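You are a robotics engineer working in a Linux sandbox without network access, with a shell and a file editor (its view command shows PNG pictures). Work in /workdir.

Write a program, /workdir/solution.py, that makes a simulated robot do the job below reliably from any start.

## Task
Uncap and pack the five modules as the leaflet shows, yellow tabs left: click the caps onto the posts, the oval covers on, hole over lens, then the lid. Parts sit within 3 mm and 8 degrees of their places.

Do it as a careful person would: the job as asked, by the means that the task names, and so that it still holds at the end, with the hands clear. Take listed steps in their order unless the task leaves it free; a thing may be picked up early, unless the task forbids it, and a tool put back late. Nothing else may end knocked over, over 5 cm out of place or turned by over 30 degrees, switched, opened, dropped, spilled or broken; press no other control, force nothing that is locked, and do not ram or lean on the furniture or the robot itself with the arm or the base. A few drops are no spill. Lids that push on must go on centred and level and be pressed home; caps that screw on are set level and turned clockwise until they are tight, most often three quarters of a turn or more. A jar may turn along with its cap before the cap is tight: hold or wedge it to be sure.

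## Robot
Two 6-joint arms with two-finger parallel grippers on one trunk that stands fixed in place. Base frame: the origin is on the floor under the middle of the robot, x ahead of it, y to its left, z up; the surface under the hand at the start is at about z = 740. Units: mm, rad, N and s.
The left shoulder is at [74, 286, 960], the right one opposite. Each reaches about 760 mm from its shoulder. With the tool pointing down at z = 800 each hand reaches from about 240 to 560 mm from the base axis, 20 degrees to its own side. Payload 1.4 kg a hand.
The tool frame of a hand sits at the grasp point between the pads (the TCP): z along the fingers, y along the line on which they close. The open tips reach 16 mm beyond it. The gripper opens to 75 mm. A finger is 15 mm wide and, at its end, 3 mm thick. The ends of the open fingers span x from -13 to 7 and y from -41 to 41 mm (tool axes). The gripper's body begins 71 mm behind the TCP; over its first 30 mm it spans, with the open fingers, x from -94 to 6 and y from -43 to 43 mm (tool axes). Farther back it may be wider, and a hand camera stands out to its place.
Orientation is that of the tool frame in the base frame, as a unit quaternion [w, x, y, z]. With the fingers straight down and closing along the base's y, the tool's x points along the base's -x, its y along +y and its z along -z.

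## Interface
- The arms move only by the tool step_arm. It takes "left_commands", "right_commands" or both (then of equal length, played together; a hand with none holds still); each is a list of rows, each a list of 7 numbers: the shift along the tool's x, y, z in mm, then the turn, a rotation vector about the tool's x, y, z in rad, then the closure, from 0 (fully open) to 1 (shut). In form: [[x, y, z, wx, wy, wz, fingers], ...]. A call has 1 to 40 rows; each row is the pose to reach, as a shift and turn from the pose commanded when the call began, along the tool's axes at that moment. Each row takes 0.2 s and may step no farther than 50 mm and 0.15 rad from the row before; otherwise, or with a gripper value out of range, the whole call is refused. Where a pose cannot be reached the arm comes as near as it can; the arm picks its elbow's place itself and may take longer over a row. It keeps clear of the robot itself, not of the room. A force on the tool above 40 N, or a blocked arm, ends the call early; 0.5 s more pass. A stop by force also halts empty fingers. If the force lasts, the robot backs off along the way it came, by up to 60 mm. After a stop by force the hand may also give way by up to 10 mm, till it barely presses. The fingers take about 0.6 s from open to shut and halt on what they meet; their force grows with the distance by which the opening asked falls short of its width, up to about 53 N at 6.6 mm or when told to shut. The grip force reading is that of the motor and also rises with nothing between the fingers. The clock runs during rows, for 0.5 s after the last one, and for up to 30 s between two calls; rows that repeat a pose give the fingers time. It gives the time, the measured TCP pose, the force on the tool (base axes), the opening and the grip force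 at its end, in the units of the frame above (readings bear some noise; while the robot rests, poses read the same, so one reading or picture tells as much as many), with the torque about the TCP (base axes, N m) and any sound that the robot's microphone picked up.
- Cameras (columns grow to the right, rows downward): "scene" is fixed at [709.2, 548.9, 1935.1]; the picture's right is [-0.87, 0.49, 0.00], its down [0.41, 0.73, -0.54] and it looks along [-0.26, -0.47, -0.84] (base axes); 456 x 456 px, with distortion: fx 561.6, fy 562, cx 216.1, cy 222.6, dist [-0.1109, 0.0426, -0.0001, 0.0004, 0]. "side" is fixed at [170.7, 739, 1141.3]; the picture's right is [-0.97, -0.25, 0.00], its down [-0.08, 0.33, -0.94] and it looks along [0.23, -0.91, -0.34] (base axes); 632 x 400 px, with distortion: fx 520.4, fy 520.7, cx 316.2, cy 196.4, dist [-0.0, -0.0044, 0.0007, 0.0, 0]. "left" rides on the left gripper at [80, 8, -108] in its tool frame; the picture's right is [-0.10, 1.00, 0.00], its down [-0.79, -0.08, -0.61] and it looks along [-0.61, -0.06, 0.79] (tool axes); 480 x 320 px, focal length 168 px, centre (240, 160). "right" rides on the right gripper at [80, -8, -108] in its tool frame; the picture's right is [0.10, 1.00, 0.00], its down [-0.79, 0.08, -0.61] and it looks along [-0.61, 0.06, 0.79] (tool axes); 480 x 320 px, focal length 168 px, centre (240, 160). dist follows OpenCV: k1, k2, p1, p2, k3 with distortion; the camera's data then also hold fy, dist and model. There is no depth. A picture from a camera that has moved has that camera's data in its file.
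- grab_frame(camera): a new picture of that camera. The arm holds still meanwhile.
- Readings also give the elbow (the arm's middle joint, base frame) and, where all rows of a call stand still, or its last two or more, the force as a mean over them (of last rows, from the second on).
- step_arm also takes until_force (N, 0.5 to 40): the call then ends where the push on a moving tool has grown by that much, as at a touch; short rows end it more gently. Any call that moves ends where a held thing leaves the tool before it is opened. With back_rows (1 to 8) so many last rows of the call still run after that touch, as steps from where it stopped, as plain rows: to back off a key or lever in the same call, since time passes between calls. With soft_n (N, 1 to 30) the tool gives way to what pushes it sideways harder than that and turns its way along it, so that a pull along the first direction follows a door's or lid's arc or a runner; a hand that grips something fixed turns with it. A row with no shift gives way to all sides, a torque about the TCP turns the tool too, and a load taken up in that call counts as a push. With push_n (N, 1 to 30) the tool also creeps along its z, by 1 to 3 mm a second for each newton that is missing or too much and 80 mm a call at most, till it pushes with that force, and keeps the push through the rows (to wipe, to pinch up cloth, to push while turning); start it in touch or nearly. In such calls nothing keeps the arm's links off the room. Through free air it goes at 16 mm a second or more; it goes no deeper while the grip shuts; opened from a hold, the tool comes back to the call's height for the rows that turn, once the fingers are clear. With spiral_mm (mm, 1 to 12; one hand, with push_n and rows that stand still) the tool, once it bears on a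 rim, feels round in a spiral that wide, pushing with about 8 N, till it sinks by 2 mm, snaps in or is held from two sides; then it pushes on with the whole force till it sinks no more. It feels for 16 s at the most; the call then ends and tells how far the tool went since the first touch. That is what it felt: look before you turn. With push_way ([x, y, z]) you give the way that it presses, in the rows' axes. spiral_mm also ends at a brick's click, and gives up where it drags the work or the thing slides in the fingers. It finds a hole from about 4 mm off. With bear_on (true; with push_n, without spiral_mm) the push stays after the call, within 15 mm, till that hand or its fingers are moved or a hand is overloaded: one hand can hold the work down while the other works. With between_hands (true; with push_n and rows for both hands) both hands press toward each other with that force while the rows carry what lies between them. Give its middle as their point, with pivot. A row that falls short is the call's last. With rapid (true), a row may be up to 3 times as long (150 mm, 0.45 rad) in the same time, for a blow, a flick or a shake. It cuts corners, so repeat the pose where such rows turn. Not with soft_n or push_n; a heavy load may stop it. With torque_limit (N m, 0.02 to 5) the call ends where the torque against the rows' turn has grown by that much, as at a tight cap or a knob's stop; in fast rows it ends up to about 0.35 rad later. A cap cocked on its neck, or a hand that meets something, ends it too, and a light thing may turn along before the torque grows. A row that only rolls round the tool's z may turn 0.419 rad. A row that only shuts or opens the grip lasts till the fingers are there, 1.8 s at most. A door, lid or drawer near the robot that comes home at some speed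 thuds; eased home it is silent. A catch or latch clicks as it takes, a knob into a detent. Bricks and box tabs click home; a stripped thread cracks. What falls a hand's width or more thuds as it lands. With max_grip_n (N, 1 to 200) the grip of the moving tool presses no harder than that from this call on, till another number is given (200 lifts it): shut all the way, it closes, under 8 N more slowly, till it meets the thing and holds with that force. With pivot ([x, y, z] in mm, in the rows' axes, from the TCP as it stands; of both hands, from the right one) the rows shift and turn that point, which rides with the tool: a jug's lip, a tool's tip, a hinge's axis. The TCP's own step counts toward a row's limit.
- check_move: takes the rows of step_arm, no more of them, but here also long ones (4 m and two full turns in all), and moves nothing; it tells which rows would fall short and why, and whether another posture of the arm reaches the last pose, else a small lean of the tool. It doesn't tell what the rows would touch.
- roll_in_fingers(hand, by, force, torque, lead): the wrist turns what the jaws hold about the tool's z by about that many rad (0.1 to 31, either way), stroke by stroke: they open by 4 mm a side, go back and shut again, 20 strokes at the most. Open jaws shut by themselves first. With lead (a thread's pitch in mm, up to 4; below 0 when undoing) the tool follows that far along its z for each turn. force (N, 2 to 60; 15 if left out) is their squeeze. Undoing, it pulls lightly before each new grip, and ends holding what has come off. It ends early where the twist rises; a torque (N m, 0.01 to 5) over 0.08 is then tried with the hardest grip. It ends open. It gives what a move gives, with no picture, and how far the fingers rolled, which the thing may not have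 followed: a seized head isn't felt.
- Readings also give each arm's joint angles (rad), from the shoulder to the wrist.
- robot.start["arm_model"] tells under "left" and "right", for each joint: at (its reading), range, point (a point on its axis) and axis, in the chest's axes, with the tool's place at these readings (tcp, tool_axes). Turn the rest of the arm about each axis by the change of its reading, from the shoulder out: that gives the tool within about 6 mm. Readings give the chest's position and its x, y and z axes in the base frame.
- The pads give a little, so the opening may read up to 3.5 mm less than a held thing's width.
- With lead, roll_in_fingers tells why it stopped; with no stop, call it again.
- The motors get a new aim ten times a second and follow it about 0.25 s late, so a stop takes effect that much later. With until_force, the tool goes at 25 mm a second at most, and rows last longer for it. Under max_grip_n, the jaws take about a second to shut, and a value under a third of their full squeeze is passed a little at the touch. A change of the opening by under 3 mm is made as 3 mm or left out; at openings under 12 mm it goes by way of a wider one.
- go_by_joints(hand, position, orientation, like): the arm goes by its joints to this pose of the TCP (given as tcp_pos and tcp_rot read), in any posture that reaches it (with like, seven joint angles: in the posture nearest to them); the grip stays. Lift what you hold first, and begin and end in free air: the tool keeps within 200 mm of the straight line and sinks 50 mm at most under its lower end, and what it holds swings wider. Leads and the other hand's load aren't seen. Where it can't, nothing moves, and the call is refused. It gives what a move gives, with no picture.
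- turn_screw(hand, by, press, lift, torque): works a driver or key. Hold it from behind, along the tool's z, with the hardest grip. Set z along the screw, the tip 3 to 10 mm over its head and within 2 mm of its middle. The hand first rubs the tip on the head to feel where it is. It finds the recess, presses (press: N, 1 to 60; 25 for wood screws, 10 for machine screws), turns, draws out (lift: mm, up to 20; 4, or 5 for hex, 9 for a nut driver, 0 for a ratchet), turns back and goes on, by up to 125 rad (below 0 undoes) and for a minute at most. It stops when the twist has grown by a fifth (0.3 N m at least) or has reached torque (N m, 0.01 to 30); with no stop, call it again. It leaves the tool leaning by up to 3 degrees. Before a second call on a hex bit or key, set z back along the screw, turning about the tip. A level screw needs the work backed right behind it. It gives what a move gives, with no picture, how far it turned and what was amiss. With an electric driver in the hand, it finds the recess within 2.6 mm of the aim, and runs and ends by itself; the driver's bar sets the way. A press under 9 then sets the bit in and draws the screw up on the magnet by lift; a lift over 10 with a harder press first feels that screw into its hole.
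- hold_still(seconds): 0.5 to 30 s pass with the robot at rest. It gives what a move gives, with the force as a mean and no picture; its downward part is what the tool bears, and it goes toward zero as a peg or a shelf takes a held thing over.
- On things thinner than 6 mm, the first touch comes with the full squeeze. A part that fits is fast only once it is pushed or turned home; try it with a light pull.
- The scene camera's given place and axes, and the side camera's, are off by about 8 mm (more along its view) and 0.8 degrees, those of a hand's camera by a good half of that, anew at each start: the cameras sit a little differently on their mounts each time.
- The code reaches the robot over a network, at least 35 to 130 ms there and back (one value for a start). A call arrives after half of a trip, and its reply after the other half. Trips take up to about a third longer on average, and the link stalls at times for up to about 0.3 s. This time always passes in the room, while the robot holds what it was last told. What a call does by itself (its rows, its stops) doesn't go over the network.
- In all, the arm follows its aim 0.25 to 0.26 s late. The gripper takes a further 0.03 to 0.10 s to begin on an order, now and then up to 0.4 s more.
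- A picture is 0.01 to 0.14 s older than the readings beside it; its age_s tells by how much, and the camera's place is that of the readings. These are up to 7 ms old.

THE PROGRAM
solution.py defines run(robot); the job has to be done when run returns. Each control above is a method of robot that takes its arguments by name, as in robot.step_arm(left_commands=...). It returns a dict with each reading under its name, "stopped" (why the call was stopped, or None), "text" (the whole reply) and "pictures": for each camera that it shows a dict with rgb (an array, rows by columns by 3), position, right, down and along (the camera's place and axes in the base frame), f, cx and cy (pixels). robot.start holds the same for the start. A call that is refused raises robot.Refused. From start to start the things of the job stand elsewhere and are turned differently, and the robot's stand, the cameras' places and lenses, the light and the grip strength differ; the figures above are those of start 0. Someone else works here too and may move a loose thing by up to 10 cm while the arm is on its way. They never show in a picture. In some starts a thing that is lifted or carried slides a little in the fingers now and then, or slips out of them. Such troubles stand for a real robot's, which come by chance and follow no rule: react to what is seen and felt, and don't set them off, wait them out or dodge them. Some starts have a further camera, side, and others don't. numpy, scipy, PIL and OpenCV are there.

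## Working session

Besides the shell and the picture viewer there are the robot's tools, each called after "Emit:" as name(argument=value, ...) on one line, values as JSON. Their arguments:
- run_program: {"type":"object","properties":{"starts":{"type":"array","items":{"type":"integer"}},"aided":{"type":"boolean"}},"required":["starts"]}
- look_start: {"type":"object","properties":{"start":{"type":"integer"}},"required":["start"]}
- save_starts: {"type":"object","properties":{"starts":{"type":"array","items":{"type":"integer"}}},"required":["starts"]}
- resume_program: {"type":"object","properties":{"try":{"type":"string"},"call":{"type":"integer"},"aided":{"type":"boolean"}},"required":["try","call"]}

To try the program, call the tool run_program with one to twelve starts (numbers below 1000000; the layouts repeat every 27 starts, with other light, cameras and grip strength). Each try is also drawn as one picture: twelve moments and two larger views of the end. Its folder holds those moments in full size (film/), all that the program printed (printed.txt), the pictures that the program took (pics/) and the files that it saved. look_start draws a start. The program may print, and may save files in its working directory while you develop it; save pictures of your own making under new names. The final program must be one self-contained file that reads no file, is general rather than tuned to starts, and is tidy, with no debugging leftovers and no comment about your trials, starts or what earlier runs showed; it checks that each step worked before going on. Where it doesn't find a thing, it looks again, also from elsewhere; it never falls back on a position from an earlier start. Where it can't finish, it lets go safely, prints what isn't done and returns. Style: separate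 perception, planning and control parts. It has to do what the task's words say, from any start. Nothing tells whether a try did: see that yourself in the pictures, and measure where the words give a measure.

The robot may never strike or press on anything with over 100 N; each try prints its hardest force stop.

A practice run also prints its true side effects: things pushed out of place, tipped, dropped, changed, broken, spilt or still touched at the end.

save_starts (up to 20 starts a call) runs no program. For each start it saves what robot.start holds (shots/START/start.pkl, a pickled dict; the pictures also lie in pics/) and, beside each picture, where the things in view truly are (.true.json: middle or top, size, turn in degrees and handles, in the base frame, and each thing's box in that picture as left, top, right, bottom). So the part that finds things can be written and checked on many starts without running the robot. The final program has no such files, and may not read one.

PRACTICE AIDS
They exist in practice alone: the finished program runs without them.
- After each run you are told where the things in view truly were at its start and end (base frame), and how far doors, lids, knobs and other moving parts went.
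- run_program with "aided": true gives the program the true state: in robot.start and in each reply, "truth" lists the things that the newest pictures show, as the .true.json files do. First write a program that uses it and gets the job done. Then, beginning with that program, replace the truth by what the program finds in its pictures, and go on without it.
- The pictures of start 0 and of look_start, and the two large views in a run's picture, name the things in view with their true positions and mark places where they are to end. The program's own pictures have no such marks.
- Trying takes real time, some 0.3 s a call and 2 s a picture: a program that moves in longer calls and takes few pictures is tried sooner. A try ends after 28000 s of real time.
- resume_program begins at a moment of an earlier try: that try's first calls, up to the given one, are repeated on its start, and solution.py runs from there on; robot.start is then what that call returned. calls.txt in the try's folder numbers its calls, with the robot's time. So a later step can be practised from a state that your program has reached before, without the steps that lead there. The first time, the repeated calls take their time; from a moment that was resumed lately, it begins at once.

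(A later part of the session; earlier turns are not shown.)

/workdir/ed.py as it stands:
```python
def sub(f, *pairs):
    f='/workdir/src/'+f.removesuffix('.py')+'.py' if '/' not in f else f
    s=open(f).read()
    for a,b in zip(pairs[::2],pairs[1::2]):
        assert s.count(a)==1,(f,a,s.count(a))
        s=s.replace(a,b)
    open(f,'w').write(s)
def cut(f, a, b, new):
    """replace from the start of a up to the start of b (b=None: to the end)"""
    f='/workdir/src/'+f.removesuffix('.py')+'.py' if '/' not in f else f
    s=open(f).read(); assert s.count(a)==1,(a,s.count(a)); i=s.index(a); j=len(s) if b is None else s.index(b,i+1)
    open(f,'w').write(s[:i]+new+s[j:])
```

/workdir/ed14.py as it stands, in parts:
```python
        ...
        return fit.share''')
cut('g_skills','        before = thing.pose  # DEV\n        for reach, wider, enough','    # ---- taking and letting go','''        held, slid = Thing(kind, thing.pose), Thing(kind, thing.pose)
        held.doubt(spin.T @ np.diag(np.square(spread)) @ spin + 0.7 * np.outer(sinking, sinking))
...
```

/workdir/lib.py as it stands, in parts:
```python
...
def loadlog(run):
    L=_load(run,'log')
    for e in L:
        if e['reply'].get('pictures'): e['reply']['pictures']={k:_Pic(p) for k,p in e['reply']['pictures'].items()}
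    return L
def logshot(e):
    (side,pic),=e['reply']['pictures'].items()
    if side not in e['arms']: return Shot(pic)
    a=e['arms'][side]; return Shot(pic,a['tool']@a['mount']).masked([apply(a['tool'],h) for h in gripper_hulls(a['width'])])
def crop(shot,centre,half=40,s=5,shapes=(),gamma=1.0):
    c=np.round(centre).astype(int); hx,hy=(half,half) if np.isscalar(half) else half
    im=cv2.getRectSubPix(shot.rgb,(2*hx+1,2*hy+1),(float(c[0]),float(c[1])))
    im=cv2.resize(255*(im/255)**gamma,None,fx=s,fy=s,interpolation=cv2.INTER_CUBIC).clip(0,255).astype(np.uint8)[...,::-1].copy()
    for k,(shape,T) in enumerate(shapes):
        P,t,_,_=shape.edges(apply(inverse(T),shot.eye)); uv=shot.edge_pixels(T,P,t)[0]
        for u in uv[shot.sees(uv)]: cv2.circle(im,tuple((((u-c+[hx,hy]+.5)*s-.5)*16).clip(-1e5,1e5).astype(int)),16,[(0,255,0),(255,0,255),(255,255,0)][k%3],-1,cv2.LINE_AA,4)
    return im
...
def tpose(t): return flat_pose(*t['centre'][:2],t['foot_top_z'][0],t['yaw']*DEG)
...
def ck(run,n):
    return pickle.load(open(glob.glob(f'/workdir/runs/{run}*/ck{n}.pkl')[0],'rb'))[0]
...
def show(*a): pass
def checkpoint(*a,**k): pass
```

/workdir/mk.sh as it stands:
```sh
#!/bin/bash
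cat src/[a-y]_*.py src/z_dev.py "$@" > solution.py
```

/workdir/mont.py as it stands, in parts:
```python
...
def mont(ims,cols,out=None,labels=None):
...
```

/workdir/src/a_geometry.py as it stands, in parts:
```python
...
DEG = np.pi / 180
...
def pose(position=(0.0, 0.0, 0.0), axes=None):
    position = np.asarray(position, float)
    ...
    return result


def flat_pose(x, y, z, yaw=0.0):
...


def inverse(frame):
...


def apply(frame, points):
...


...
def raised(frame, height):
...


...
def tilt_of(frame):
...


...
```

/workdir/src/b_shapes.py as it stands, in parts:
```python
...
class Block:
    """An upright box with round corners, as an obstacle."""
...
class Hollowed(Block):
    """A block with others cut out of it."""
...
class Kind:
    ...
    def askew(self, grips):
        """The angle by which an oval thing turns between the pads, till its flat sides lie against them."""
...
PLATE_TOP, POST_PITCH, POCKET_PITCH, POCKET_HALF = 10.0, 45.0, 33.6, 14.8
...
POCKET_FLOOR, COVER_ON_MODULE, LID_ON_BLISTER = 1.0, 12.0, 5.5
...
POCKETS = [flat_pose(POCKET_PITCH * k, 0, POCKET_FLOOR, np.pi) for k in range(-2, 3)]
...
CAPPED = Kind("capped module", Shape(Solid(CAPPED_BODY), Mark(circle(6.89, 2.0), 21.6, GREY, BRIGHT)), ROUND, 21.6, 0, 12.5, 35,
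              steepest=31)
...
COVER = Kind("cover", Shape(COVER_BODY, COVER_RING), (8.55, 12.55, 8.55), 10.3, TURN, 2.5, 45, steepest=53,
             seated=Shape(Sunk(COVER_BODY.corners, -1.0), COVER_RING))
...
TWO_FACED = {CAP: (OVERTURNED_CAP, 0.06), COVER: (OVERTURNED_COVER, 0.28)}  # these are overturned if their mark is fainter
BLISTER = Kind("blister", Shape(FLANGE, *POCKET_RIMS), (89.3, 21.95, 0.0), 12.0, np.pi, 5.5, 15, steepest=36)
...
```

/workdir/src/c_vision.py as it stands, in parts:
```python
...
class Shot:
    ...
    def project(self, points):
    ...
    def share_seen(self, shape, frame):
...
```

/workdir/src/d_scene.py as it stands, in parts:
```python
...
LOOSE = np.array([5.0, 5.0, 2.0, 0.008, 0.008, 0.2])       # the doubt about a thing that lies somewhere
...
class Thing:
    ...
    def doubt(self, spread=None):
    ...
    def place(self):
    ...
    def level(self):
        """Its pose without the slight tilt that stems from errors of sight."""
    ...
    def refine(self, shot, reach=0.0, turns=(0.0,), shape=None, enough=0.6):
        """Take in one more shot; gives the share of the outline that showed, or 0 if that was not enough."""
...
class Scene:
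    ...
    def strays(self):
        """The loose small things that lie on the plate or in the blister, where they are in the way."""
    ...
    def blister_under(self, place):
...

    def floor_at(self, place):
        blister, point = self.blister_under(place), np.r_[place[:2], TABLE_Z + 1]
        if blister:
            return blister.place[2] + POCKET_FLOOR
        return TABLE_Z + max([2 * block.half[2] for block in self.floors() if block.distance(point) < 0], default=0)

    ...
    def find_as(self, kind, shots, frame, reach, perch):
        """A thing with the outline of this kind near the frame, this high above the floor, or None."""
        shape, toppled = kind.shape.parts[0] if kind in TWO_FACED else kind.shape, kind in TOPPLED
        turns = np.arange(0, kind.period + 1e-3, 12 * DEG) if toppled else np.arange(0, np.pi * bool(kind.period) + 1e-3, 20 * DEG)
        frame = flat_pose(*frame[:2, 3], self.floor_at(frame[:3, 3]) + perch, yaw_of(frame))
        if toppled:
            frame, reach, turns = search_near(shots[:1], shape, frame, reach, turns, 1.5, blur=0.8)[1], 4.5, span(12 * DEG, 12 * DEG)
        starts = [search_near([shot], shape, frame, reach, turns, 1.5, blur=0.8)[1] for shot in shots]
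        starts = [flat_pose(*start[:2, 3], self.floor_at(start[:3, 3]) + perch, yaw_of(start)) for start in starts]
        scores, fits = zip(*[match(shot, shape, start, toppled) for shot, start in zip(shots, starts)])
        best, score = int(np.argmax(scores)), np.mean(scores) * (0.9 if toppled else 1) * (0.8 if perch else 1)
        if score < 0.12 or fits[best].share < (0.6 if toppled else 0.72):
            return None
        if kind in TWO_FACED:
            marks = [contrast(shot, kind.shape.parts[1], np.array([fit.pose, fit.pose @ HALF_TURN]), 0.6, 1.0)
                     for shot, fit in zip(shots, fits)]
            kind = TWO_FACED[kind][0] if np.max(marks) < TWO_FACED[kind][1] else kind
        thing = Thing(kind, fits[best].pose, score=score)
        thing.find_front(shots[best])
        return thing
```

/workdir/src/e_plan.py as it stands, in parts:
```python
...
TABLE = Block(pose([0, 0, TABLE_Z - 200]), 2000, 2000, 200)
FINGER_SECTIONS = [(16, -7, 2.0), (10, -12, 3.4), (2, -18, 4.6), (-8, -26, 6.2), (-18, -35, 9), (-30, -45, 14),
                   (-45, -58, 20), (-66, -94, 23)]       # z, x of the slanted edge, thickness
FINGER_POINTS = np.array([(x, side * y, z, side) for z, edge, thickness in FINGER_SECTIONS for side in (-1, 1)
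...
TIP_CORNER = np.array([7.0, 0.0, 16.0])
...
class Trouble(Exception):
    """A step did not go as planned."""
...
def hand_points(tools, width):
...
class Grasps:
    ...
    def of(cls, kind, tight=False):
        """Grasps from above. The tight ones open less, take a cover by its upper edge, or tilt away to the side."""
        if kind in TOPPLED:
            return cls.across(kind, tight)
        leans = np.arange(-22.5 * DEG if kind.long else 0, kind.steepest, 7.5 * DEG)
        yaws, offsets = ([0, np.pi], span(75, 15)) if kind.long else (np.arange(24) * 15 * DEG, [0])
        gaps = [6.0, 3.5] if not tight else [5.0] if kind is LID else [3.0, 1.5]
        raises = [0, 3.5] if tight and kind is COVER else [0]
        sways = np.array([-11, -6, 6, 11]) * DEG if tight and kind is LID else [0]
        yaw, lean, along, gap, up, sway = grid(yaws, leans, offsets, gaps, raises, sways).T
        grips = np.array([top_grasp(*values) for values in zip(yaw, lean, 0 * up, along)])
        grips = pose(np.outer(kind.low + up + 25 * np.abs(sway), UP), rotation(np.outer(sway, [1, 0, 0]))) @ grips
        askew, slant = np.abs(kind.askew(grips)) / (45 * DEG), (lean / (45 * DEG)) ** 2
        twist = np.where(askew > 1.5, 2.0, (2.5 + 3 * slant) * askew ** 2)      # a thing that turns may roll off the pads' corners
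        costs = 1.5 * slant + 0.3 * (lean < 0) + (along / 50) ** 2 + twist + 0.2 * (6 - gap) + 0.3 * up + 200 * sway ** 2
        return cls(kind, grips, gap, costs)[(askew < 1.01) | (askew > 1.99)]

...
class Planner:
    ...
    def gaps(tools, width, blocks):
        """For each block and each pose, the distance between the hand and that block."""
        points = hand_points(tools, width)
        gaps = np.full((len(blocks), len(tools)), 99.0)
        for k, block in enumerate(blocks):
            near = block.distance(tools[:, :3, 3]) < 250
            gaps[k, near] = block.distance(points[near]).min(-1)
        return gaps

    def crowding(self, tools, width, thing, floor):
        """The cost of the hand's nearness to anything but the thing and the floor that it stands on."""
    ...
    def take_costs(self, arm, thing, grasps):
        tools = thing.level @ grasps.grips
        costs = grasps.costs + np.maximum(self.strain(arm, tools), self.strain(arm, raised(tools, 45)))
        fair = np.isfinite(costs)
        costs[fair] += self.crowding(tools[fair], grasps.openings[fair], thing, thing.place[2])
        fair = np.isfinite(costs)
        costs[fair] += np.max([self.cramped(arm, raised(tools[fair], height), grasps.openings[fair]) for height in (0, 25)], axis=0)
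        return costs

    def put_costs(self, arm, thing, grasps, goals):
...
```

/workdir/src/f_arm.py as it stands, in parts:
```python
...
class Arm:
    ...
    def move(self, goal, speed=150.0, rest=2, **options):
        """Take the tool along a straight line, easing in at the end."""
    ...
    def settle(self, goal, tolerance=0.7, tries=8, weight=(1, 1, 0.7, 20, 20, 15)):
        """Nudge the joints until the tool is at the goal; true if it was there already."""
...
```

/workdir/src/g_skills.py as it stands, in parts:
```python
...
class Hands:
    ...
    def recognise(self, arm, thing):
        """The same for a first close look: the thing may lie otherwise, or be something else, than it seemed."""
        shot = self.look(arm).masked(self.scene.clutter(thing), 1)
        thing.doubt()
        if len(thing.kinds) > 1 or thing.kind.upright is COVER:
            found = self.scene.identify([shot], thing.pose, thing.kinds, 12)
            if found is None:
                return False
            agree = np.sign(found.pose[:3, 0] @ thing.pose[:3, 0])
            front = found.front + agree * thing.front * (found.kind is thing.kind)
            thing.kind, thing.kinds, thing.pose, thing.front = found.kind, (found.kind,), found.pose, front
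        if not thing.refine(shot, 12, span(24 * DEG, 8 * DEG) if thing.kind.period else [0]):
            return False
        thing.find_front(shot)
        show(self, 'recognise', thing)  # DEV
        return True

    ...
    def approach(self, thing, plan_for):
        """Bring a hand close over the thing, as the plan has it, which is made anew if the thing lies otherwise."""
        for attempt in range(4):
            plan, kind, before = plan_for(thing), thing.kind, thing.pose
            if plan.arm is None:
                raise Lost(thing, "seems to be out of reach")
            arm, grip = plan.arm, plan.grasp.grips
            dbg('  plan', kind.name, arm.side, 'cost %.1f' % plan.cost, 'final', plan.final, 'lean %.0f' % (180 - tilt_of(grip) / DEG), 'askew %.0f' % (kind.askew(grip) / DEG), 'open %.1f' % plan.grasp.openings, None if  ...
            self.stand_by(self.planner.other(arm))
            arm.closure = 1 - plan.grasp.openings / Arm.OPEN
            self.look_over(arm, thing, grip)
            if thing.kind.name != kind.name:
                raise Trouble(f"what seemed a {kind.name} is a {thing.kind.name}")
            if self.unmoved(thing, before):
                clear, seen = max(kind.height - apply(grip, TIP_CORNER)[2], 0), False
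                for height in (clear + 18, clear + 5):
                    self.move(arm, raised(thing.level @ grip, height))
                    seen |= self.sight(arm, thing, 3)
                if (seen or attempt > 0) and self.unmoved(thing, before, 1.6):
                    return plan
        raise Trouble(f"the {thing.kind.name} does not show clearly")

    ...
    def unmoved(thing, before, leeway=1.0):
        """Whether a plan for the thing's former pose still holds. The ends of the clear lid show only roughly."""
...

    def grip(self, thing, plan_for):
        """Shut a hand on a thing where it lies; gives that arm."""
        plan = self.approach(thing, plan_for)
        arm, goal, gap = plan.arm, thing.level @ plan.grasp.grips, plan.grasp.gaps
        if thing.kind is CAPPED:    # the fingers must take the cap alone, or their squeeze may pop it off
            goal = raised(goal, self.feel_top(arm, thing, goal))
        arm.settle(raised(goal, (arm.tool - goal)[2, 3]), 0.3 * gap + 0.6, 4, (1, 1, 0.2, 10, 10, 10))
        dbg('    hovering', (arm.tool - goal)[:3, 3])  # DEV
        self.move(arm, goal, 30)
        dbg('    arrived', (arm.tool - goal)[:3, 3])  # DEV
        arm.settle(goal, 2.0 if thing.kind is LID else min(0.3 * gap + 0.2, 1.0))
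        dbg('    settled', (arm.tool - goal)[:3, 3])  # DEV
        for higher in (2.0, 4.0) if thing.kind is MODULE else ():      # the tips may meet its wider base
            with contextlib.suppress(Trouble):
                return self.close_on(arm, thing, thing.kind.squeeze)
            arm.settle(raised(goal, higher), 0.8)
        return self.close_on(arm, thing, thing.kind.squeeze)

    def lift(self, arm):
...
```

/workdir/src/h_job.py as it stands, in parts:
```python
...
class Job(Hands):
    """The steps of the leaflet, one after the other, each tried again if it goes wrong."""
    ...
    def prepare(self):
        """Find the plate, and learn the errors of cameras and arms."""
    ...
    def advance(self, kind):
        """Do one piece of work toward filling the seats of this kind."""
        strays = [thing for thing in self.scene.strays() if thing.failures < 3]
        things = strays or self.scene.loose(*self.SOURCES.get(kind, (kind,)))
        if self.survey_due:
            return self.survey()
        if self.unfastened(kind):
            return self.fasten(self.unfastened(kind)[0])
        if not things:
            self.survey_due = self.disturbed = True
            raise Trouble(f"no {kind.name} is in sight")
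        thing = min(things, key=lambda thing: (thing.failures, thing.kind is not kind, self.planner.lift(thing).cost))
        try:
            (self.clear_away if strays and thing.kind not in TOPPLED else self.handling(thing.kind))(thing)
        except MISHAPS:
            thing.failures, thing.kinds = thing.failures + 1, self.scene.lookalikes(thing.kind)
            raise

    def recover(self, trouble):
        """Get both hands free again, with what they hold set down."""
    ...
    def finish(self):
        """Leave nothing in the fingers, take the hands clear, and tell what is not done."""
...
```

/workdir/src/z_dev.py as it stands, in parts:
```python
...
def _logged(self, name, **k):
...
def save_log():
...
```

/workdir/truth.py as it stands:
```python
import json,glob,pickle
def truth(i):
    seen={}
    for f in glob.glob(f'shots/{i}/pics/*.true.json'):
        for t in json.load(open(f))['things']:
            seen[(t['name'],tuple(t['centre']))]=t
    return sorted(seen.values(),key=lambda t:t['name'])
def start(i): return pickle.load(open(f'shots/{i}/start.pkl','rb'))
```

```bash
cd /workdir && cat src/c_vision.py
```

```text
# ======================================================================================
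# Perception: pictures, and fitting shapes to them
# ======================================================================================

GAMMA = 2.2


def shade(light):
    """The picture's value for an amount of light."""
    return 255 * np.maximum(light, 0) ** (1 / GAMMA)


def sample(image, uv):
    """The image's values at any array of pixel positions."""
    flat = np.asarray(uv, np.float32).reshape(-1, 2)
    padded = np.zeros((-(-len(flat) // 1024) * 1024, 2), np.float32)
    padded[:len(flat)] = flat
    if not len(flat):
        return np.zeros(np.shape(uv)[:-1] + image.shape[2:], image.dtype)
    values = cv2.remap(image, padded.reshape(-1, 1024, 2), None, cv2.INTER_CUBIC, borderMode=cv2.BORDER_REPLICATE)
    return values.reshape((-1,) + image.shape[2:])[:len(flat)].reshape(np.shape(uv)[:-1] + image.shape[2:])


def picture_pose(picture):
    return pose(picture["position"], nearest_rotation(np.transpose([picture[k] for k in ("right", "down", "along")])))


class Shot:
    """A picture without distortion, the pose of its camera, and the pixels that are hidden."""

    def __init__(self, picture, camera=None):
        self.camera = picture_pose(picture) if camera is None else camera
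        self.focal = np.array([picture["f"], picture.get("fy", picture["f"])])
        self.centre = np.array([picture["cx"], picture["cy"]]) - 0.5
        rgb = np.ascontiguousarray(picture["rgb"], np.uint8)
        if "dist" in picture:
            matrix = np.array([[self.focal[0], 0, self.centre[0]], [0, self.focal[1], self.centre[1]], [0, 0, 1]])
            rgb = cv2.undistort(rgb, matrix, np.array(picture["dist"], float))
        self.rgb = rgb.astype(np.float32)
        light = (self.rgb / 255) ** GAMMA
        red, green, blue = np.moveaxis(light, -1, 0)
        self.channels = [light.mean(2), blue.copy(), light.max(2), red - green, green - blue + 0.005, (red - green) / (red + green + 0.01)]
        self.hidden = np.zeros(rgb.shape[:2], np.uint8)
        self.blurred = {}

    def smooth(self, channel, blur):
        if (channel, blur) not in self.blurred:
            self.blurred[channel, blur] = cv2.GaussianBlur(np.log(shade(self.channels[channel]) + 15), (0, 0), blur)
        return self.blurred[channel, blur]

    @property
    def eye(self):
        return self.camera[:3, 3]

    def pixels(self, local):
        return local[..., :2] / np.maximum(local[..., 2:], 0.1) * self.focal + self.centre

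    def project(self, points):
        return self.pixels(apply(inverse(self.camera), points))

    def on_plane(self, uv, height):
        local = (np.asarray(uv, float) - self.centre) / self.focal
        rays = np.concatenate([local, np.ones(local.shape[:-1] + (1,))], -1) @ self.camera[:3, :3].T
        return self.eye + rays * (height - self.eye[2]) / np.minimum(rays[..., 2:], -1e-3)

    def masked(self, hulls, margin=2):
        """The same shot with these convex bodies hidden as well."""
        shot = Shot.__new__(Shot)
        shot.__dict__.update(self.__dict__)
        mask = np.zeros_like(self.hidden)
        for hull in hulls:
            local = apply(inverse(self.camera), hull)
            if local[:, 2].max() > 5:
                uv = np.round(np.clip(self.pixels(local), -4000, 4000)).astype(np.int32)
                cv2.fillConvexPoly(mask, cv2.convexHull(uv), 1)
        if margin:
            mask = cv2.dilate(mask, cv2.getStructuringElement(cv2.MORPH_ELLIPSE, (2 * margin + 1,) * 2))
        shot.hidden = self.hidden | mask
        return shot

    def sees(self, uv):
        ij = np.round(uv).astype(int)
        size = np.array(self.hidden.shape[::-1])
        inside = ((ij >= 3) & (ij < size - 3)).all(-1)
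        ij = np.clip(ij, 0, size - 1)
        return inside & (self.hidden[ij[..., 1], ij[..., 0]] == 0)

    def share_seen(self, shape, frame):
        points = shape.edges(apply(inverse(frame), self.eye))[0]
        return self.sees(self.project(apply(frame, points))).sum() / max(len(points), 1)

    def edge_pixels(self, frame, points, tangents):
        """Where edges of a thing at this pose (or these poses) lie, and their outward normals."""
        relative = inverse(self.camera) @ frame
        local = apply(relative, points)
        normal = np.cross(local, tangents @ np.swapaxes(relative[..., :3, :3], -1, -2))[..., :2]
        return self.pixels(local), normal / (np.linalg.norm(normal, axis=-1, keepdims=True) + 1e-9), local


def find_edges(image, uv, normals, reach, polarity):
    """The offset and the height of the clearest step in brightness along each normal."""
    offsets = np.arange(-reach - 1, reach + 1.01, 0.5)
    lines = uv[:, None] + offsets[:, None] * normals[:, None]
    sideways = (normals[:, ::-1] * [1, -1])[:, None]
    profile = sample(image, np.stack([lines - sideways, lines, lines + sideways])).mean(0)
    slope, offsets = profile[:, 2:] - profile[:, :-2], offsets[1:-1]
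    slope = np.where(polarity[:, None] == EITHER, np.abs(slope), slope * polarity[:, None])
    height = np.abs(shade(profile[:, 2:]) - shade(profile[:, :-2])) * (slope > 0)
    peak = np.zeros(slope.shape, bool)
    peak[:, 1:-1] = (slope[:, 1:-1] >= slope[:, :-2]) & (slope[:, 1:-1] > slope[:, 2:])
    merit = np.where(peak, height, 0) * np.exp(-0.5 * (offsets / reach) ** 2)
    k, rows = merit.argmax(1).clip(1, len(offsets) - 2), np.arange(len(uv))
    before, best, after = slope[rows, k - 1], slope[rows, k], slope[rows, k + 1]
    found = merit.max(1) > 0
    offset = offsets[k] + 0.25 * (before - after) / np.minimum(before - 2 * best + after, -1e-12)
    return np.where(found, offset, 0), np.where(found, height[rows, k], 0)


def contrast(shot, shape, frames, blur=1.2, limit=0.4):
    """For each pose, how well the shape's edges lie on steps in brightness."""
    eye = apply(inverse(frames[len(frames) // 2]), shot.eye)
    (points, tangents, channel, polarity), scores = shape.edges(eye), []
    for first in range(0, len(frames), 1000):
        uv, normals, _ = shot.edge_pixels(frames[first:first + 1000], points, tangents)
        steps = np.zeros(uv.shape[:2], np.float32)
        for k in np.unique(channel):
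            image = shot.smooth(k, blur)
            here, stride = uv[:, channel == k], normals[:, channel == k] * 1.3 * blur
            steps[:, channel == k] = sample(image, here + stride) - sample(image, here - stride)
        steps = np.clip(np.where(polarity == EITHER, np.abs(steps), steps * polarity), -limit, limit)
        seen = shot.sees(uv)
        scores.append((steps * seen).sum(1) / np.maximum(seen.sum(1), 0.5 * len(points) + 1))
    return np.concatenate(scores)


def best_pose(shot, shape, frames, **options):
    return frames[contrast(shot, shape, frames, **options).argmax()]


def search_near(shots, shape, frame, reach, turns=(0.0,), step=1.0, **options):
    """The best contrast of a shape that is shifted and turned on its floor, and its pose there."""
    shifts, found = pose(grid(span(reach, step), span(reach, step), [0])), []
    for turn in turns:
        frames = frame @ shifts @ flat_pose(0, 0, 0, turn)
        scores = np.mean([contrast(shot, shape, frames, **options) for shot in shots], axis=0)
        found.append((scores.max(), frames[scores.argmax()]))
    return max(found, key=lambda pair: pair[0])


def slide_lid(shot, frame):
    """The pose of a lid whose sides are placed well, slid until its ends fit too."""
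    steps = grid(span(102, 1.5), span(2, 1), [0])
    scores = sum(contrast(shot, shape, frame @ pose(steps), limit=0.1) for shape in (LID.shape, LID_ENDS))
    return frame @ pose(steps[(scores * (1 - np.abs(steps[:, 0]) / 600)).argmax()])


class Fit:
    """A shape's pose as found in a shot; information is about a step in the thing's own frame."""

    def __init__(self, frame, information, matched, visible):
        self.pose, self.information, self.matched = frame, information, matched
        self.share = matched / max(visible, 1)


def fit_shape(shot, shape, start, spread, expected=None, reaches=(4, 2.5, 1.5), faintest=5.0):
    """Move a shape from the start pose onto the picture's edges.

    spread holds the standard deviations, or the covariance, of a step from the expected pose, in
    the thing's frame. A slight bloom of all bright areas over the dark ones is allowed for.
    """
    expected = start if expected is None else expected
    prior = np.diag(1 / np.square(spread)) if np.ndim(spread) == 1 else np.linalg.inv(spread)
    frame = start
    for reach in reaches:
        points, tangents, channel, polarity = shape.edges(apply(inverse(frame), shot.eye))
        uv, normals, _ = shot.edge_pixels(frame, points, tangents)
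        seen = shot.sees(uv)
        offset, height = np.zeros(len(uv)), np.zeros(len(uv))
        for k in np.unique(channel[seen]):
            pick = seen & (channel == k)
            offset[pick], height[pick] = find_edges(shot.channels[k], uv[pick], normals[pick], reach, polarity[pick])
        target = uv + offset[:, None] * normals
        clear = (height > faintest) * np.minimum(1, height / (3 * faintest))
        for scale in np.array([0.6, 0.4, 0.3, 0.3]) * reach:
            relative = inverse(shot.camera) @ frame
            local = apply(relative, points)
            error = ((shot.pixels(local) - target) * normals).sum(1)
            depth = np.maximum(local[:, 2:], 5.0)
            across = normals * shot.focal / depth
            pull = np.column_stack([across, -(across * local[:, :2] / depth).sum(1)]) @ relative[:3, :3]
            jacobian = np.hstack([pull, np.cross(points, pull)])
            weight = clear / (1 + (error / scale) ** 2) ** 2 / 0.4 ** 2
            bloom = weight * polarity / np.sqrt(weight @ polarity ** 2 + 0.15 ** -2)
            weighted = jacobian.T * weight - np.outer(jacobian.T @ bloom, bloom)
            information = weighted @ jacobian
            gradient = weighted @ error + prior @ pose_step(inverse(expected) @ frame)
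            frame = frame @ step_pose(-np.linalg.solve(information + prior, gradient))
    return Fit(frame, information, int(((clear > 0) & (np.abs(error) < 0.7)).sum()), int(seen.sum()))


def ledge_evidence(shot, frame, shifts):
    """For each lengthwise shift of a held lid, how plainly its nearer ledge pales the red of the tray behind."""
    way = np.sign(apply(inverse(frame), shot.eye)[0])

    def tint(low, high):
        points = grid(way * np.arange(low, high, 0.5), span(15, 1.5), [LID_ON_BLISTER]) + shifts[:, None, None] * np.array([1, 0, 0])
        return np.median(sample(shot.channels[TINT], shot.project(apply(frame, points))), axis=1)

    inside, ledge, outside = tint(78, 85), tint(86.5, 89.5), tint(91.5, 97.5)
    return np.minimum(2 * np.minimum(inside - ledge, outside - inside), outside - ledge).clip(0, 0.2)


def gauge_lid(shot, expected):
    """The exact pose of a held lid that is seen against a red tray, or None if that is in doubt."""
    shifts = span(22, 0.5)
    frames = expected @ pose(np.outer(shifts, [1, 0, 0]))
    scores = sum(contrast(shot, shape, frames, blur=0.7, limit=0.15) for shape in (LID_LEDGE, LID_OVER_TRAY))
    scores += 0.6 * (ledge_evidence(shot, expected, shifts) * (np.abs(shifts[:, None] - shifts) <= 4)).max(1)
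    best = scores.argmax()
    fit = fit_shape(shot, LID_OVER_TRAY, frames[best], [3, 0.3, 2, 0.01, 0.02, 0.015], reaches=(2, 1.5), faintest=2.5)
    dbg('    gauge', shifts[best], '%.3f %.3f %.2f' % (scores[best], scores[np.abs(shifts - shifts[best]) > 2].max(), fit.share))  # DEV
    return fit.pose if scores[best] > scores[np.abs(shifts - shifts[best]) > 2].max() + 0.015 and fit.share > 0.3 else None


def find_mount(picture, tool):
    """The hand camera's true pose in the tool frame, from the outline of the open fingers."""
    nominal = inverse(tool) @ picture_pose(picture)
    shot = Shot(picture, np.eye(4))
    expected = inverse(nominal)
    fingers = Fingers(75.0)
    start = best_pose(shot, fingers, pose(grid(span(10, 2), span(10, 2), span(20, 4))) @ expected, blur=1.5)
    fit = fit_shape(shot, fingers, start, [6, 6, 6, 0.006, 0.006, 0.006], expected, (4, 3, 2, 1.5))
    return inverse(fit.pose), fit.share


def blobs(mask, smallest):
    count, _, stats, centres = cv2.connectedComponentsWithStats(mask.astype(np.uint8))
    return [(centres[k], stats[k, 4]) for k in range(1, count) if stats[k, 4] >= smallest]


def yellowness(rgb, dark=20):
    """How yellow these colours are; those darker than this count less, since grain tints them."""
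    red, green, blue = np.moveaxis(rgb, -1, 0)
    return (np.minimum(red, 1.15 * green) - blue) / (red + dark)


def guess_plate(shots):
    """The plate's rough pose, from its row of five yellow posts, or None."""
    row = POST_PITCH * np.arange(-2, 3)
    best, best_score = None, 2.5
    for shot in shots:
        found = [shot.on_plane(uv, TABLE_Z + 17)[:2] for uv, _ in blobs(yellowness(shot.rgb) > 0.42, 15)]
        found = np.array([xy for xy in found if 200 < xy[0] < 750 and abs(xy[1]) < 450]).reshape(-1, 2)
        for a, b in itertools.permutations(found, 2):
            gaps = round(np.linalg.norm(b - a) / POST_PITCH)
            along = (b - a) / np.linalg.norm(b - a)
            if not 2 <= gaps <= 4 or along[1] < 0.7:
                continue
            posts = a + (row[:, None] - row[0]) * (b - a) / (gaps * POST_PITCH)
            miss = np.linalg.norm(posts[:, None] - found, axis=2).min(1)
            score = np.exp(-(miss / 8) ** 2).sum() - abs(np.linalg.norm(b - a) / gaps - POST_PITCH) / 10
            if score > best_score:
                best, best_score = flat_pose(*posts[2], TABLE_Z, np.arctan2(-along[0], along[1])), score
    return best


def search_plate(shot, shape, expected):
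    """The plate's pose in a shot whose camera may be off by several degrees."""
    frame = expected
    for turn, roll, depth, step, blur in ((0.26, 0.12, 0.0, 0.02, 2.5), (0.03, 0.06, 24.0, 0.01, 1.5)):
        steps = grid([0], [0], span(depth, 8.0), span(turn, step), span(turn, step), span(roll, 2 * step))
        frame = best_pose(shot, shape, shot.camera @ step_pose(steps) @ inverse(shot.camera) @ frame, blur=blur)
    return fit_shape(shot, shape, frame, [20, 20, 20, 0.1, 0.1, 0.1], reaches=(7, 5, 3, 2, 1.5))


class Map:
    """A grid on a level plane, onto which shots are laid."""

    CELL = 2.0

    def __init__(self, low, high, height):
        xs, ys = (np.arange(a, b, self.CELL) for a, b in zip(low, high))
        self.points = grid(xs, ys, [height]).reshape(len(xs), len(ys), 3)

    def lay(self, shot, image):
        """The image's values on the grid, and where the shot has a fair view of it."""
        uv = shot.project(self.points)
        rays = shot.eye - self.points
        return sample(image, uv), shot.sees(uv) & (rays[..., 2] > 0.4 * np.linalg.norm(rays, axis=-1))

    def slopes(self, shots, channel, faint):
        """The direction of the sharp steps in brightness that the shots agree on."""
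        total, count = 0.0, 0.5
        for shot in shots:
            image, seen = self.lay(shot, shot.smooth(channel, 0.5))
            image = cv2.GaussianBlur(image, (0, 0), 1.2)
            slope = np.stack(np.gradient(image), -1)
            broad = np.linalg.norm(cv2.GaussianBlur(slope, (0, 0), 4.0), axis=-1, keepdims=True)
            seen = cv2.erode(seen.astype(np.uint8), np.ones((5, 5)))[..., None]
            total = total + seen * slope / (np.linalg.norm(slope, axis=-1, keepdims=True) + broad + faint)
            count = count + seen
        return (total / count).astype(np.float32)

    def match(self, shots, half, channel, faint, holes=(), border=0.0):
        """The best place, away from the border, for a bright rectangle with dark holes, and how well it shows."""
        slopes = self.slopes(shots, channel, faint)
        xy, normals = rounded_box(*half, 0, self.CELL)
        ends = np.abs(normals[:, 0]) > 0.5
        weights = np.where(ends, 0.4 / ends.sum(), 0.6 / (~ends).sum()) / (1 + bool(holes))
        for hole in holes:
            xy, normals = np.vstack([xy, hole.xy]), np.vstack([normals, -hole.normal])
            weights = np.r_[weights, np.full(len(hole.xy), 0.5 / len(holes) / len(hole.xy))]
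        allowed = np.minimum(self.points - self.points[0, 0], self.points[-1, -1] - self.points)[..., :2].min(-1) >= border
        size, found = int(np.hypot(*half) / self.CELL) + 2, []
        for yaw in np.arange(0, np.pi, 1.5 * DEG):
            turn = rotation(yaw * UP)[:2, :2]
            kernel = np.zeros((2 * size + 1, 2 * size + 1, 2), np.float32)
            cells = np.round(xy @ turn.T / self.CELL).astype(int) + size
            np.add.at(kernel, tuple(cells.T), -weights[:, None] * normals @ turn.T)
            score = allowed * sum(cv2.filter2D(slopes[..., k], -1, kernel[..., k], borderType=cv2.BORDER_CONSTANT) for k in (0, 1))
            x, y, _ = self.points.reshape(-1, 3)[score.argmax()]
            found.append((float(score.max()), x, y, yaw))
        score, x, y, yaw = max(found)
        return score, flat_pose(x, y, TABLE_Z, yaw)

    def dark_spots(self, shot):
        """The middles of dark patches of the size of a module or a cover."""
        image, seen = self.lay(shot, shade(shot.channels[VALUE]))
        around = cv2.medianBlur(np.clip(image, 0, 255).astype(np.uint8), 41)
        dark = cv2.morphologyEx((image < 0.68 * around).astype(np.uint8), cv2.MORPH_CLOSE, np.ones((3, 3)))
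        dark = cv2.morphologyEx(dark * seen, cv2.MORPH_OPEN, np.ones((3, 3)))
        return [self.points[int(round(row)), int(round(column))] for (column, row), area in blobs(dark, 25) if area < 420]


def match(shot, shape, start, toppled):
    """How well a small thing that rests near this pose shows, and its fit."""
    spread, reaches = ([3, 3, 2, 1e-3, 0.05, 0.3], (3, 2, 1.5)) if toppled else ([3, 3, 1, 1e-3, 1e-3, 0.3], (2, 1.5))
    fit = fit_shape(shot, shape, start, spread, reaches=reaches)
    return contrast(shot, shape, fit.pose[None], blur=0.6, limit=0.6)[0] * fit.share ** 2, fit


def tab_turn(shot, frame):
    """By how much a module's pose has to be turned for the yellow tab to be where it shows; None if it does not."""
    turns = np.arange(-np.pi, np.pi, 2 * DEG)
    frames = frame @ pose(axes=rotation(turns[:, None] * UP))
    points = apply(frames, TAB + grid([-0.3], span(3, 1.5), [-1.5, -0.5, 0.5]))
    uv, rays = shot.project(points), shot.eye - points.mean(1)
    facing = (frames[:, :3, 0] * rays).sum(1) < 0.25 * np.linalg.norm(rays, axis=1)
    yellow = yellowness(sample(shot.rgb, uv), 100)
    scores = (yellow - np.median(yellow)).mean(1) * facing
    best = scores.argmax()
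    return turns[best] - 3 * DEG if scores[best] > 0.125 and shot.sees(uv[best]).mean() > 0.7 else None


def track_tab(shot, frame):
    """The pose of a module that has slid in its pocket, from its yellow tab; None if that does not show."""
    point, steps = apply(frame, TAB), grid(span(8, 0.4), span(8, 0.4))
    uv = shot.project(point) + steps * shot.focal / np.linalg.norm(shot.eye - point)
    red, green, blue = (np.maximum(sample(shot.rgb, uv), 1).T / 255) ** GAMMA
    yellow = red + green - 1.15 * blue * np.median((red + green) / blue)
    weights = np.clip(yellow / yellow.max() - 0.25, 0, 0.35) * (np.linalg.norm(steps - steps[yellow.argmax()], axis=1) < 6)
    head = sample(shot.rgb, shot.project(apply(frame, grid([-3, 0, 3], [-5, 0, 5], [13, 18])))).mean(1)
    bright = np.percentile(red + green, 90)
    if yellow.max() < 0.1 * bright or not 22 < np.count_nonzero(weights) < 260 or 2 * (np.median(head) / 255) ** GAMMA > 0.16 * bright:
        return None
    return shifted(frame, shot.on_plane(weights @ uv / weights.sum(), point[2]) - point)


def turn_about_tab(shot, frame):
    """The pose of a module whose tab is placed well, turned so that its head fits too; None if that does not show."""
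    frames = frame @ pose(TAB, rotation(span(36 * DEG, DEG)[:, None] * UP)) @ pose(-TAB)
    uv, normals, _ = shot.edge_pixels(frames, *MODULE.seated.edges(apply(inverse(frame), shot.eye))[:2])
    if not uv.size:
        return None
    image = cv2.GaussianBlur(shot.channels[GREY], (0, 0), 0.6) ** 0.7
    outside, inside = sample(image, uv + normals), sample(image, uv - normals)
    scores = ((outside - inside) * shot.sees(uv)).mean(1) / np.percentile(outside, 90)
    return frames[max(scores.argmax() - 2, 0)] if scores.max() > 0.15 else None


def ring_evidence(shot, frame):
    """Above zero if a cover's white ring, which lies off its middle, is where the pose has it; below if opposite."""
    outline = fit_shape(shot, COVER_BODY, frame, [2, 2, 1, 1e-3, 1e-3, 0.1], reaches=(2, 1.5))
    rings = contrast(shot, COVER_RING, np.array([outline.pose, outline.pose @ HALF_TURN]), blur=0.6, limit=1.0)
    return (rings[0] - rings[1]) * outline.share
```

```bash
cd /workdir && cat > x13.py <<'EOF'
from lib import *
import sys
L=loadlog('057_start596')
S=[]
for e in L:
    if e['name']!='grab_frame' or e['args']['camera'] not in('left','right') or e['n']<40: continue
    T=e['reply'].get('truth',[])
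    b=[t for t in T if t['name'].startswith('blister strip')]
    c=[t for t in T if t['name'].startswith('oval')]
    if not b: continue
    bp=tpose(b[0])
    for t in c:
        loc=apply(inverse(bp),np.array(t['centre'],float))
        if abs(loc[0])<89 and abs(loc[1])<20 and loc[2]<9:
            sh=logshot(e); P=flat_pose(*t['centre'][:2],t['centre'][2]-5.15,t['yaw']*DEG)
            if sh.share_seen(CAPPED.shape,P)>0.9 and np.linalg.norm(sh.eye-P[:3,3])<330:
                S.append((e['n'],e,P,bp))
print(len(S),[s[0] for s in S])
S=S[:60]
pickle.dump([(n,{**e,'reply':{'pictures':{k:dict(p) for k,p in e['reply']['pictures'].items()}}},P,bp) for n,e,P,bp in S],open('pocket596.pkl','wb'))
ims=[]
for n,e,P,bp in S[:24]:
    sh=logshot(e); d=np.linalg.norm(sh.eye-P[:3,3]); h=int(168*24/d)
    ims.append(cv2.resize(crop(sh,sh.project(apply(P,[0,0,8])),h,6,gamma=.7),(200,200)))
mont(ims,8,'v/a.png',[str(s[0]) for s in S[:24]])
EOF
python x13.py
```

```text
295 [50, 52, 54, 56, 62, 83, 85, 89, 93, 95, 97, 112, 119, 119, 134, 136, 138, 140, 142, 145, 150, 152, 156, 164, 166, 168, 170, 172, 174, 177, 179, 181, 184, 190, 192, 196, 199, 201, 205, 207, 211, 216, 219, 221, 234, 237, 240, 255, 280, 321, 324, 326, 331, 340, 343, 345, 347, 349, 353, 364, 381, 386, 388, 390, 394, 396, 399, 402, 404, 408, 410, 416, 418, 441, 444, 459, 462, 464, 471, 473, 481, 483, 485, 490, 515, 517, 522, 548, 551, 553, 558, 570, 573, 575, 580, 586, 588, 593, 615, 617, 622, 643, 646, 662, 734, 737, 753, 755, 757, 759, 763, 767, 769, 771, 773, 777, 779, 781, 788, 791, 793, 797, 801, 804, 806, 808, 812, 815, 817, 820, 822, 826, 830, 835, 837, 839, 845, 848, 850, 852, 856, 860, 964, 969, 971, 973, 975, 982, 1098, 1103, 1105, 1107, 1109, 1113, 1223, 1228, 1230, 1232, 1234, 1241, 1349, 1354, 1356, 1360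, 1368, 1485, 1490, 1492, 1494, 1496, 1503, 1613, 1618, 1620, 1622, 1624, 1632, 1672, 1720, 1725, 1727, 1729, 1731, 1735, 1742, 1745, 1750, 1752, 1754, 1767, 1769, 1771, 1776, 1778, 1780, 1782, 1787, 1879, 1884, 1886, 1888, 1890, 1894, 2026, 2031, 2033, 2035, 2037, 2041, 2179, 2184, 2205, 2207, 2209, 2214, 2216, 2222, 2227, 2243, 2245, 2248, 2250, 2252, 2259, 2266, 2273, 2278, 2281, 2283, 2285, 2287, 2291, 2293, 2299, 2301, 2322, 2324, 2329, 2334, 2336, 2338, 2344, 2351, 2353, 2355, 2362, 2369, 2371, 2373, 2380, 2383, 2385, 2392, 2394, 2396, 2398, 2400, 2402, 2405, 2407, 2409, 2411, 2418, 2425, 2429, 2432, 2434, 2436, 2438, 2440, 2442, 2449, 2456, 2463, 2468, 2474, 2476, 2483, 2489, 2495, 2499, 2504, 2512, 2514, 2516, 2519, 2521, 2523, 2525, 2532, 2536, 2542, 2544, 2550, 2552]
```

View /workdir/v/a.png

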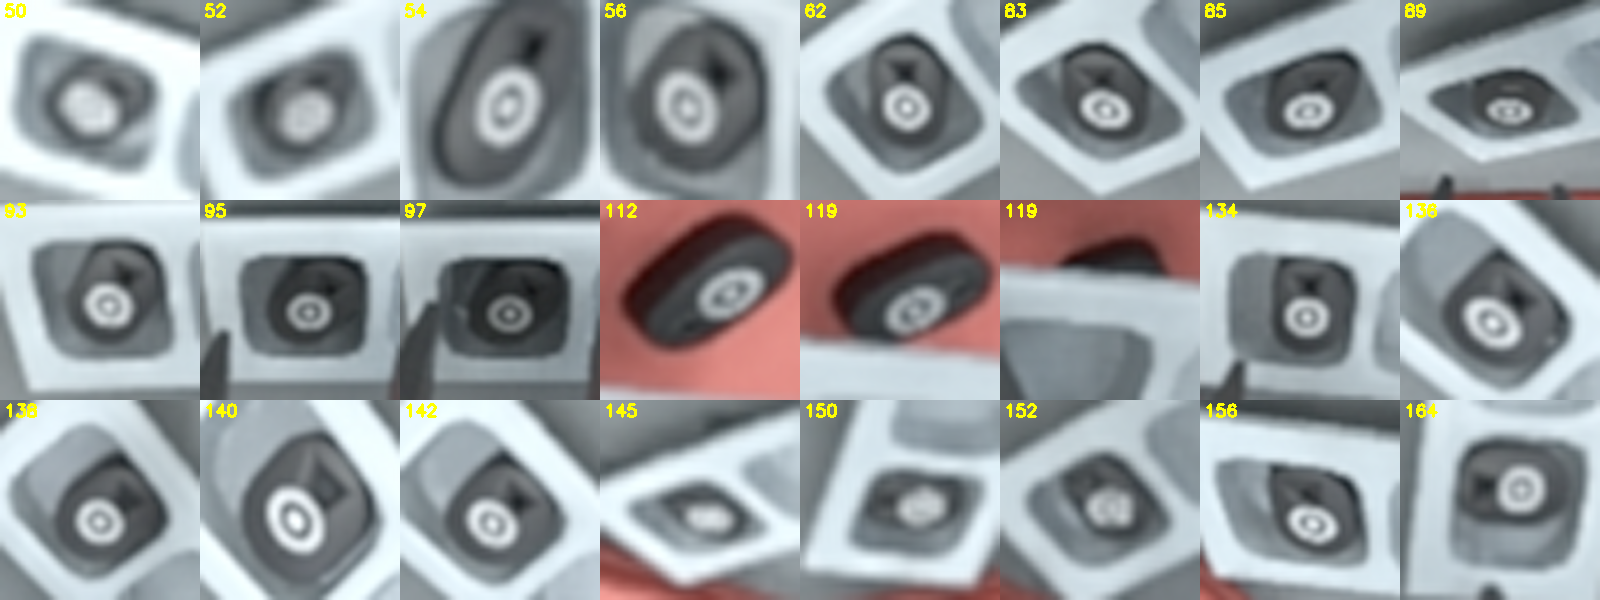

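```bash
cd /workdir && rm -rf src_bak11 && cp -r src src_bak11 && cat > ed15.py <<'EOF'
from ed import *
sub('e_plan', '''FINGER_SECTIONS = [(16, -7, 2.0), (10, -12, 3.4), (2, -18, 4.6), (-8, -26, 6.2), (-18, -35, 9), (-30, -45, 14),
                   (-45, -58, 20), (-66, -94, 23)]       # z, x of the slanted edge, thickness''',
'''FINGER_SECTIONS = [(16, -7, 2.0), (13, -9.5, 2.7), (10, -12, 3.4), (2, -18, 4.6), (-8, -26, 6.2), (-18, -35, 9),
                   (-30, -45, 14), (-45, -58, 20), (-66, -94, 23)]       # z, x of the slanted edge, thickness''',
'''        costs[fair] += self.crowding(tools[fair], grasps.openings[fair], thing, thing.place[2])
''', '''        costs[fair] += self.crowding(tools[fair], grasps.openings[fair], thing, thing.place[2])
        if self.scene.pocketed(thing):
            gaps = self.gaps(tools, grasps.openings, [self.scene.pocket_walls(thing)])[0]
            costs += np.where(gaps < -1, np.inf, np.maximum(2 - gaps, 0))
''',
'''        points = hand_points(tools, width)
        gaps = np.full''', '''        points = hand_points(tools, width)
        gaps = np.full''')
sub('d_scene', '''    def floor_at(self, place):
''', '''    def pocketed(self, thing):
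        """Whether the thing lies loose in a pocket, below the blister's flange."""
        blister = self.blister_under(thing.place)
        return bool(blister and thing.seat is None and not thing.kind.long and thing.place[2] < blister.place[2] + 7)

    def pocket_walls(self, thing):
        """The pocket in which a thing lies, as a hole in a wide slab: fingers outside it would pinch its wall."""
        blister = self.blister_under(thing.place).level
        pocket = min((blister @ frame for frame in POCKETS), key=lambda frame: np.linalg.norm(frame[:3, 3] - thing.place))
        return Hollowed(Block(pocket, 40, 40, BLISTER.height - POCKET_FLOOR), [Block(pocket, POCKET_HALF, POCKET_HALF, 40, 8.2)])

    def floor_at(self, place):
''',
'''            kind = TWO_FACED[kind][0] if np.max(marks) < TWO_FACED[kind][1] else kind
''', '''            kind = TWO_FACED[kind][0] if np.max(marks) < TWO_FACED[kind][1] else kind
        if kind is COVER and not perch and self.blister_under(frame[:3, 3]):   # its ring shows better than its outline
            score *= 1.5
''')
sub('g_skills', '''        thing.doubt()
        if len(thing.kinds) > 1 or thing.kind.upright is COVER:
''', '''        thing.doubt()
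        blister = self.scene.blister_under(thing.place)
        if self.scene.pocketed(thing) and blister.seat is None:     # the room beside the thing has to be known well
            blister.doubt()
            blister.refine(shot, 6)
            thing.doubt(LOOSE * [1, 1, 0.15, 1, 1, 1])
            show(self, 'under it', blister)  # DEV
        if len(thing.kinds) > 1 or thing.kind.upright is COVER:
''',
'''            if self.unmoved(thing, before):
                clear''', '''            if self.unmoved(thing, before) and (attempt > 0 or not self.scene.pocketed(thing)):
                clear''',
'''        arm.settle(raised(goal, (arm.tool - goal)[2, 3]), 0.3 * gap + 0.6, 4, (1, 1, 0.2, 10, 10, 10))
        dbg('    hovering', (arm.tool - goal)[:3, 3])  # DEV
        self.move(arm, goal, 30)
        dbg('    arrived', (arm.tool - goal)[:3, 3])  # DEV
''', '''        if self.scene.pocketed(thing):
            goal = self.reach_into_pocket(arm, goal)
        else:
            self.descend(arm, goal, 0.3 * gap + 0.6)
''',
'''    def grip(self, thing, plan_for):
''', '''    def descend(self, arm, goal, tolerance):
        """Take the hand to just above the goal, and straight down to it."""
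        arm.settle(raised(goal, (arm.tool - goal)[2, 3]), tolerance, 4, (1, 1, 0.2, 10, 10, 10))
        dbg('    hovering', (arm.tool - goal)[:3, 3])  # DEV
        self.move(arm, goal, 30)
        dbg('    arrived', (arm.tool - goal)[:3, 3], arm.force)  # DEV

    def reach_into_pocket(self, arm, goal):
        """Feel for the narrow room between a thing and the walls of its pocket; gives the pose in which the tips got in."""
        for aside in (0.0, 1.2, -1.2, 2.4, -2.4):
            beside = goal @ pose([0, aside, 0])
            self.descend(arm, raised(beside, -1), 0.6)
            if (arm.tool - goal)[2, 3] < 1.5:
                return beside
            self.move(arm, raised(arm.tool, 7), 30)
        raise Trouble("the fingers find no room in the pocket")

    def grip(self, thing, plan_for):
''')
sub('h_job', '''        strays = [thing for thing in self.scene.strays() if thing.failures < 3]
''', '''        strays = [thing for thing in self.scene.strays() if thing.failures < 3 + 2 * list(self.STEPS).index(kind)]
''')
EOF
python ed15.py && cat > e28.py <<'EOF'
import traceback, os
def guarded(f):
    try: f()
    except Exception: dbg(traceback.format_exc()); print('EXC', traceback.format_exc()[-200:])
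    finally: save_log()
def run(robot):
    job = Job(robot)
    def body():
        job.prepare(); checkpoint(job)
        n = 0
        while (job.survey_due or job.scene.strays()) and n < 4:
            try: job.advance(BLISTER); checkpoint(job)
            except Trouble as t: n += 1; job.recover(t)
        job.finish(); print('calls', _logged.n, 'troubles', n)
    guarded(body)
EOF
./mk.sh e28.py; cat > x14.py <<'EOF'
from lib import *
def dbg(*a): pass
job=ck('057_start596',60); sc=job.scene; pl=job.planner
c=[t for t in sc.things if sc.pocketed(t)][0]; b=sc.blister_under(c.place)
rng=np.random.default_rng(0)
for k in range(8):
    b.pose=flat_pose(353,-274,740,90*DEG); c.pose=flat_pose(352+rng.normal()*.7,-340.5+rng.normal()*.7,741,(52+2*rng.normal())*DEG)
    p=pl.lift(c); g=p.grasp
    print(p.arm.side,'%.1f'%p.cost,'lean %.0f'%(180-tilt_of(g.grips)/DEG),'askew %.0f'%(COVER.askew(g.grips)/DEG),'open %.1f'%g.openings,'tip',apply(g.grips,TIP_CORNER).round(1),pl.gaps((c.level@g.grips)[None],g.openings,[sc.pocket_walls(c)]))
EOF
python x14.py
```

```text
right 5.6 lean 22 askew 0 open 20.1 tip [0.  3.5 2.5] [[0.11]]
right 5.6 lean 38 askew 0 open 20.1 tip [0.  1.2 6. ] [[1.05]]
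right 5.9 lean 15 askew 0 open 20.1 tip [0.  4.7 6. ] [[0.38]]
right 5.6 lean 38 askew 0 open 20.1 tip [0.  1.2 6. ] [[1.03]]
right 6.1 lean 22 askew 0 open 20.1 tip [0.  3.5 6. ] [[0.36]]
right 5.3 lean 38 askew 0 open 20.1 tip [0.  1.2 6. ] [[1.16]]
right 5.6 lean 22 askew 0 open 20.1 tip [0.  3.5 6. ] [[0.64]]
right 5.4 lean 38 askew 0 open 20.1 tip [0.  1.2 6. ] [[1.14]]
```

```bash
cd /workdir && cat > ed16.py <<'EOF'
from ed import *
sub('e_plan', "raises = [0, 3.5] if tight", "raises = [0, 2.5] if tight", "np.inf, np.maximum(2 - gaps, 0))", "np.inf, 2 * np.maximum(1.5 - gaps, 0))")
sub('g_skills', '''            self.descend(arm, raised(beside, -1), 0.6)
            if (arm.tool - goal)[2, 3] < 1.5:''', '''            self.descend(arm, beside, 0.6)
            if (arm.tool - goal)[2, 3] < 2.2:''')
EOF
python ed16.py && python x14.py && ./mk.sh e28.py
```

```text
right 6.2 lean 38 askew 0 open 20.1 tip [0.  1.2 5. ] [[0.72]]
right 5.2 lean 38 askew 0 open 20.1 tip [0.  1.2 5. ] [[1.05]]
right 7.4 lean 38 askew 0 open 20.1 tip [0.  1.2 2.5] [[0.02]]
right 5.3 lean 45 askew 0 open 20.1 tip [0.  0.  2.5] [[1.4]]
right 7.4 lean 38 askew 0 open 20.1 tip [0.  1.2 2.5] [[0.01]]
right 4.9 lean 38 askew 0 open 20.1 tip [0.  1.2 5. ] [[1.16]]
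right 7.4 lean 38 askew 0 open 20.1 tip [0.  1.2 2.5] [[0.02]]
right 5.0 lean 38 askew 0 open 20.1 tip [0.  1.2 5. ] [[1.14]]
```

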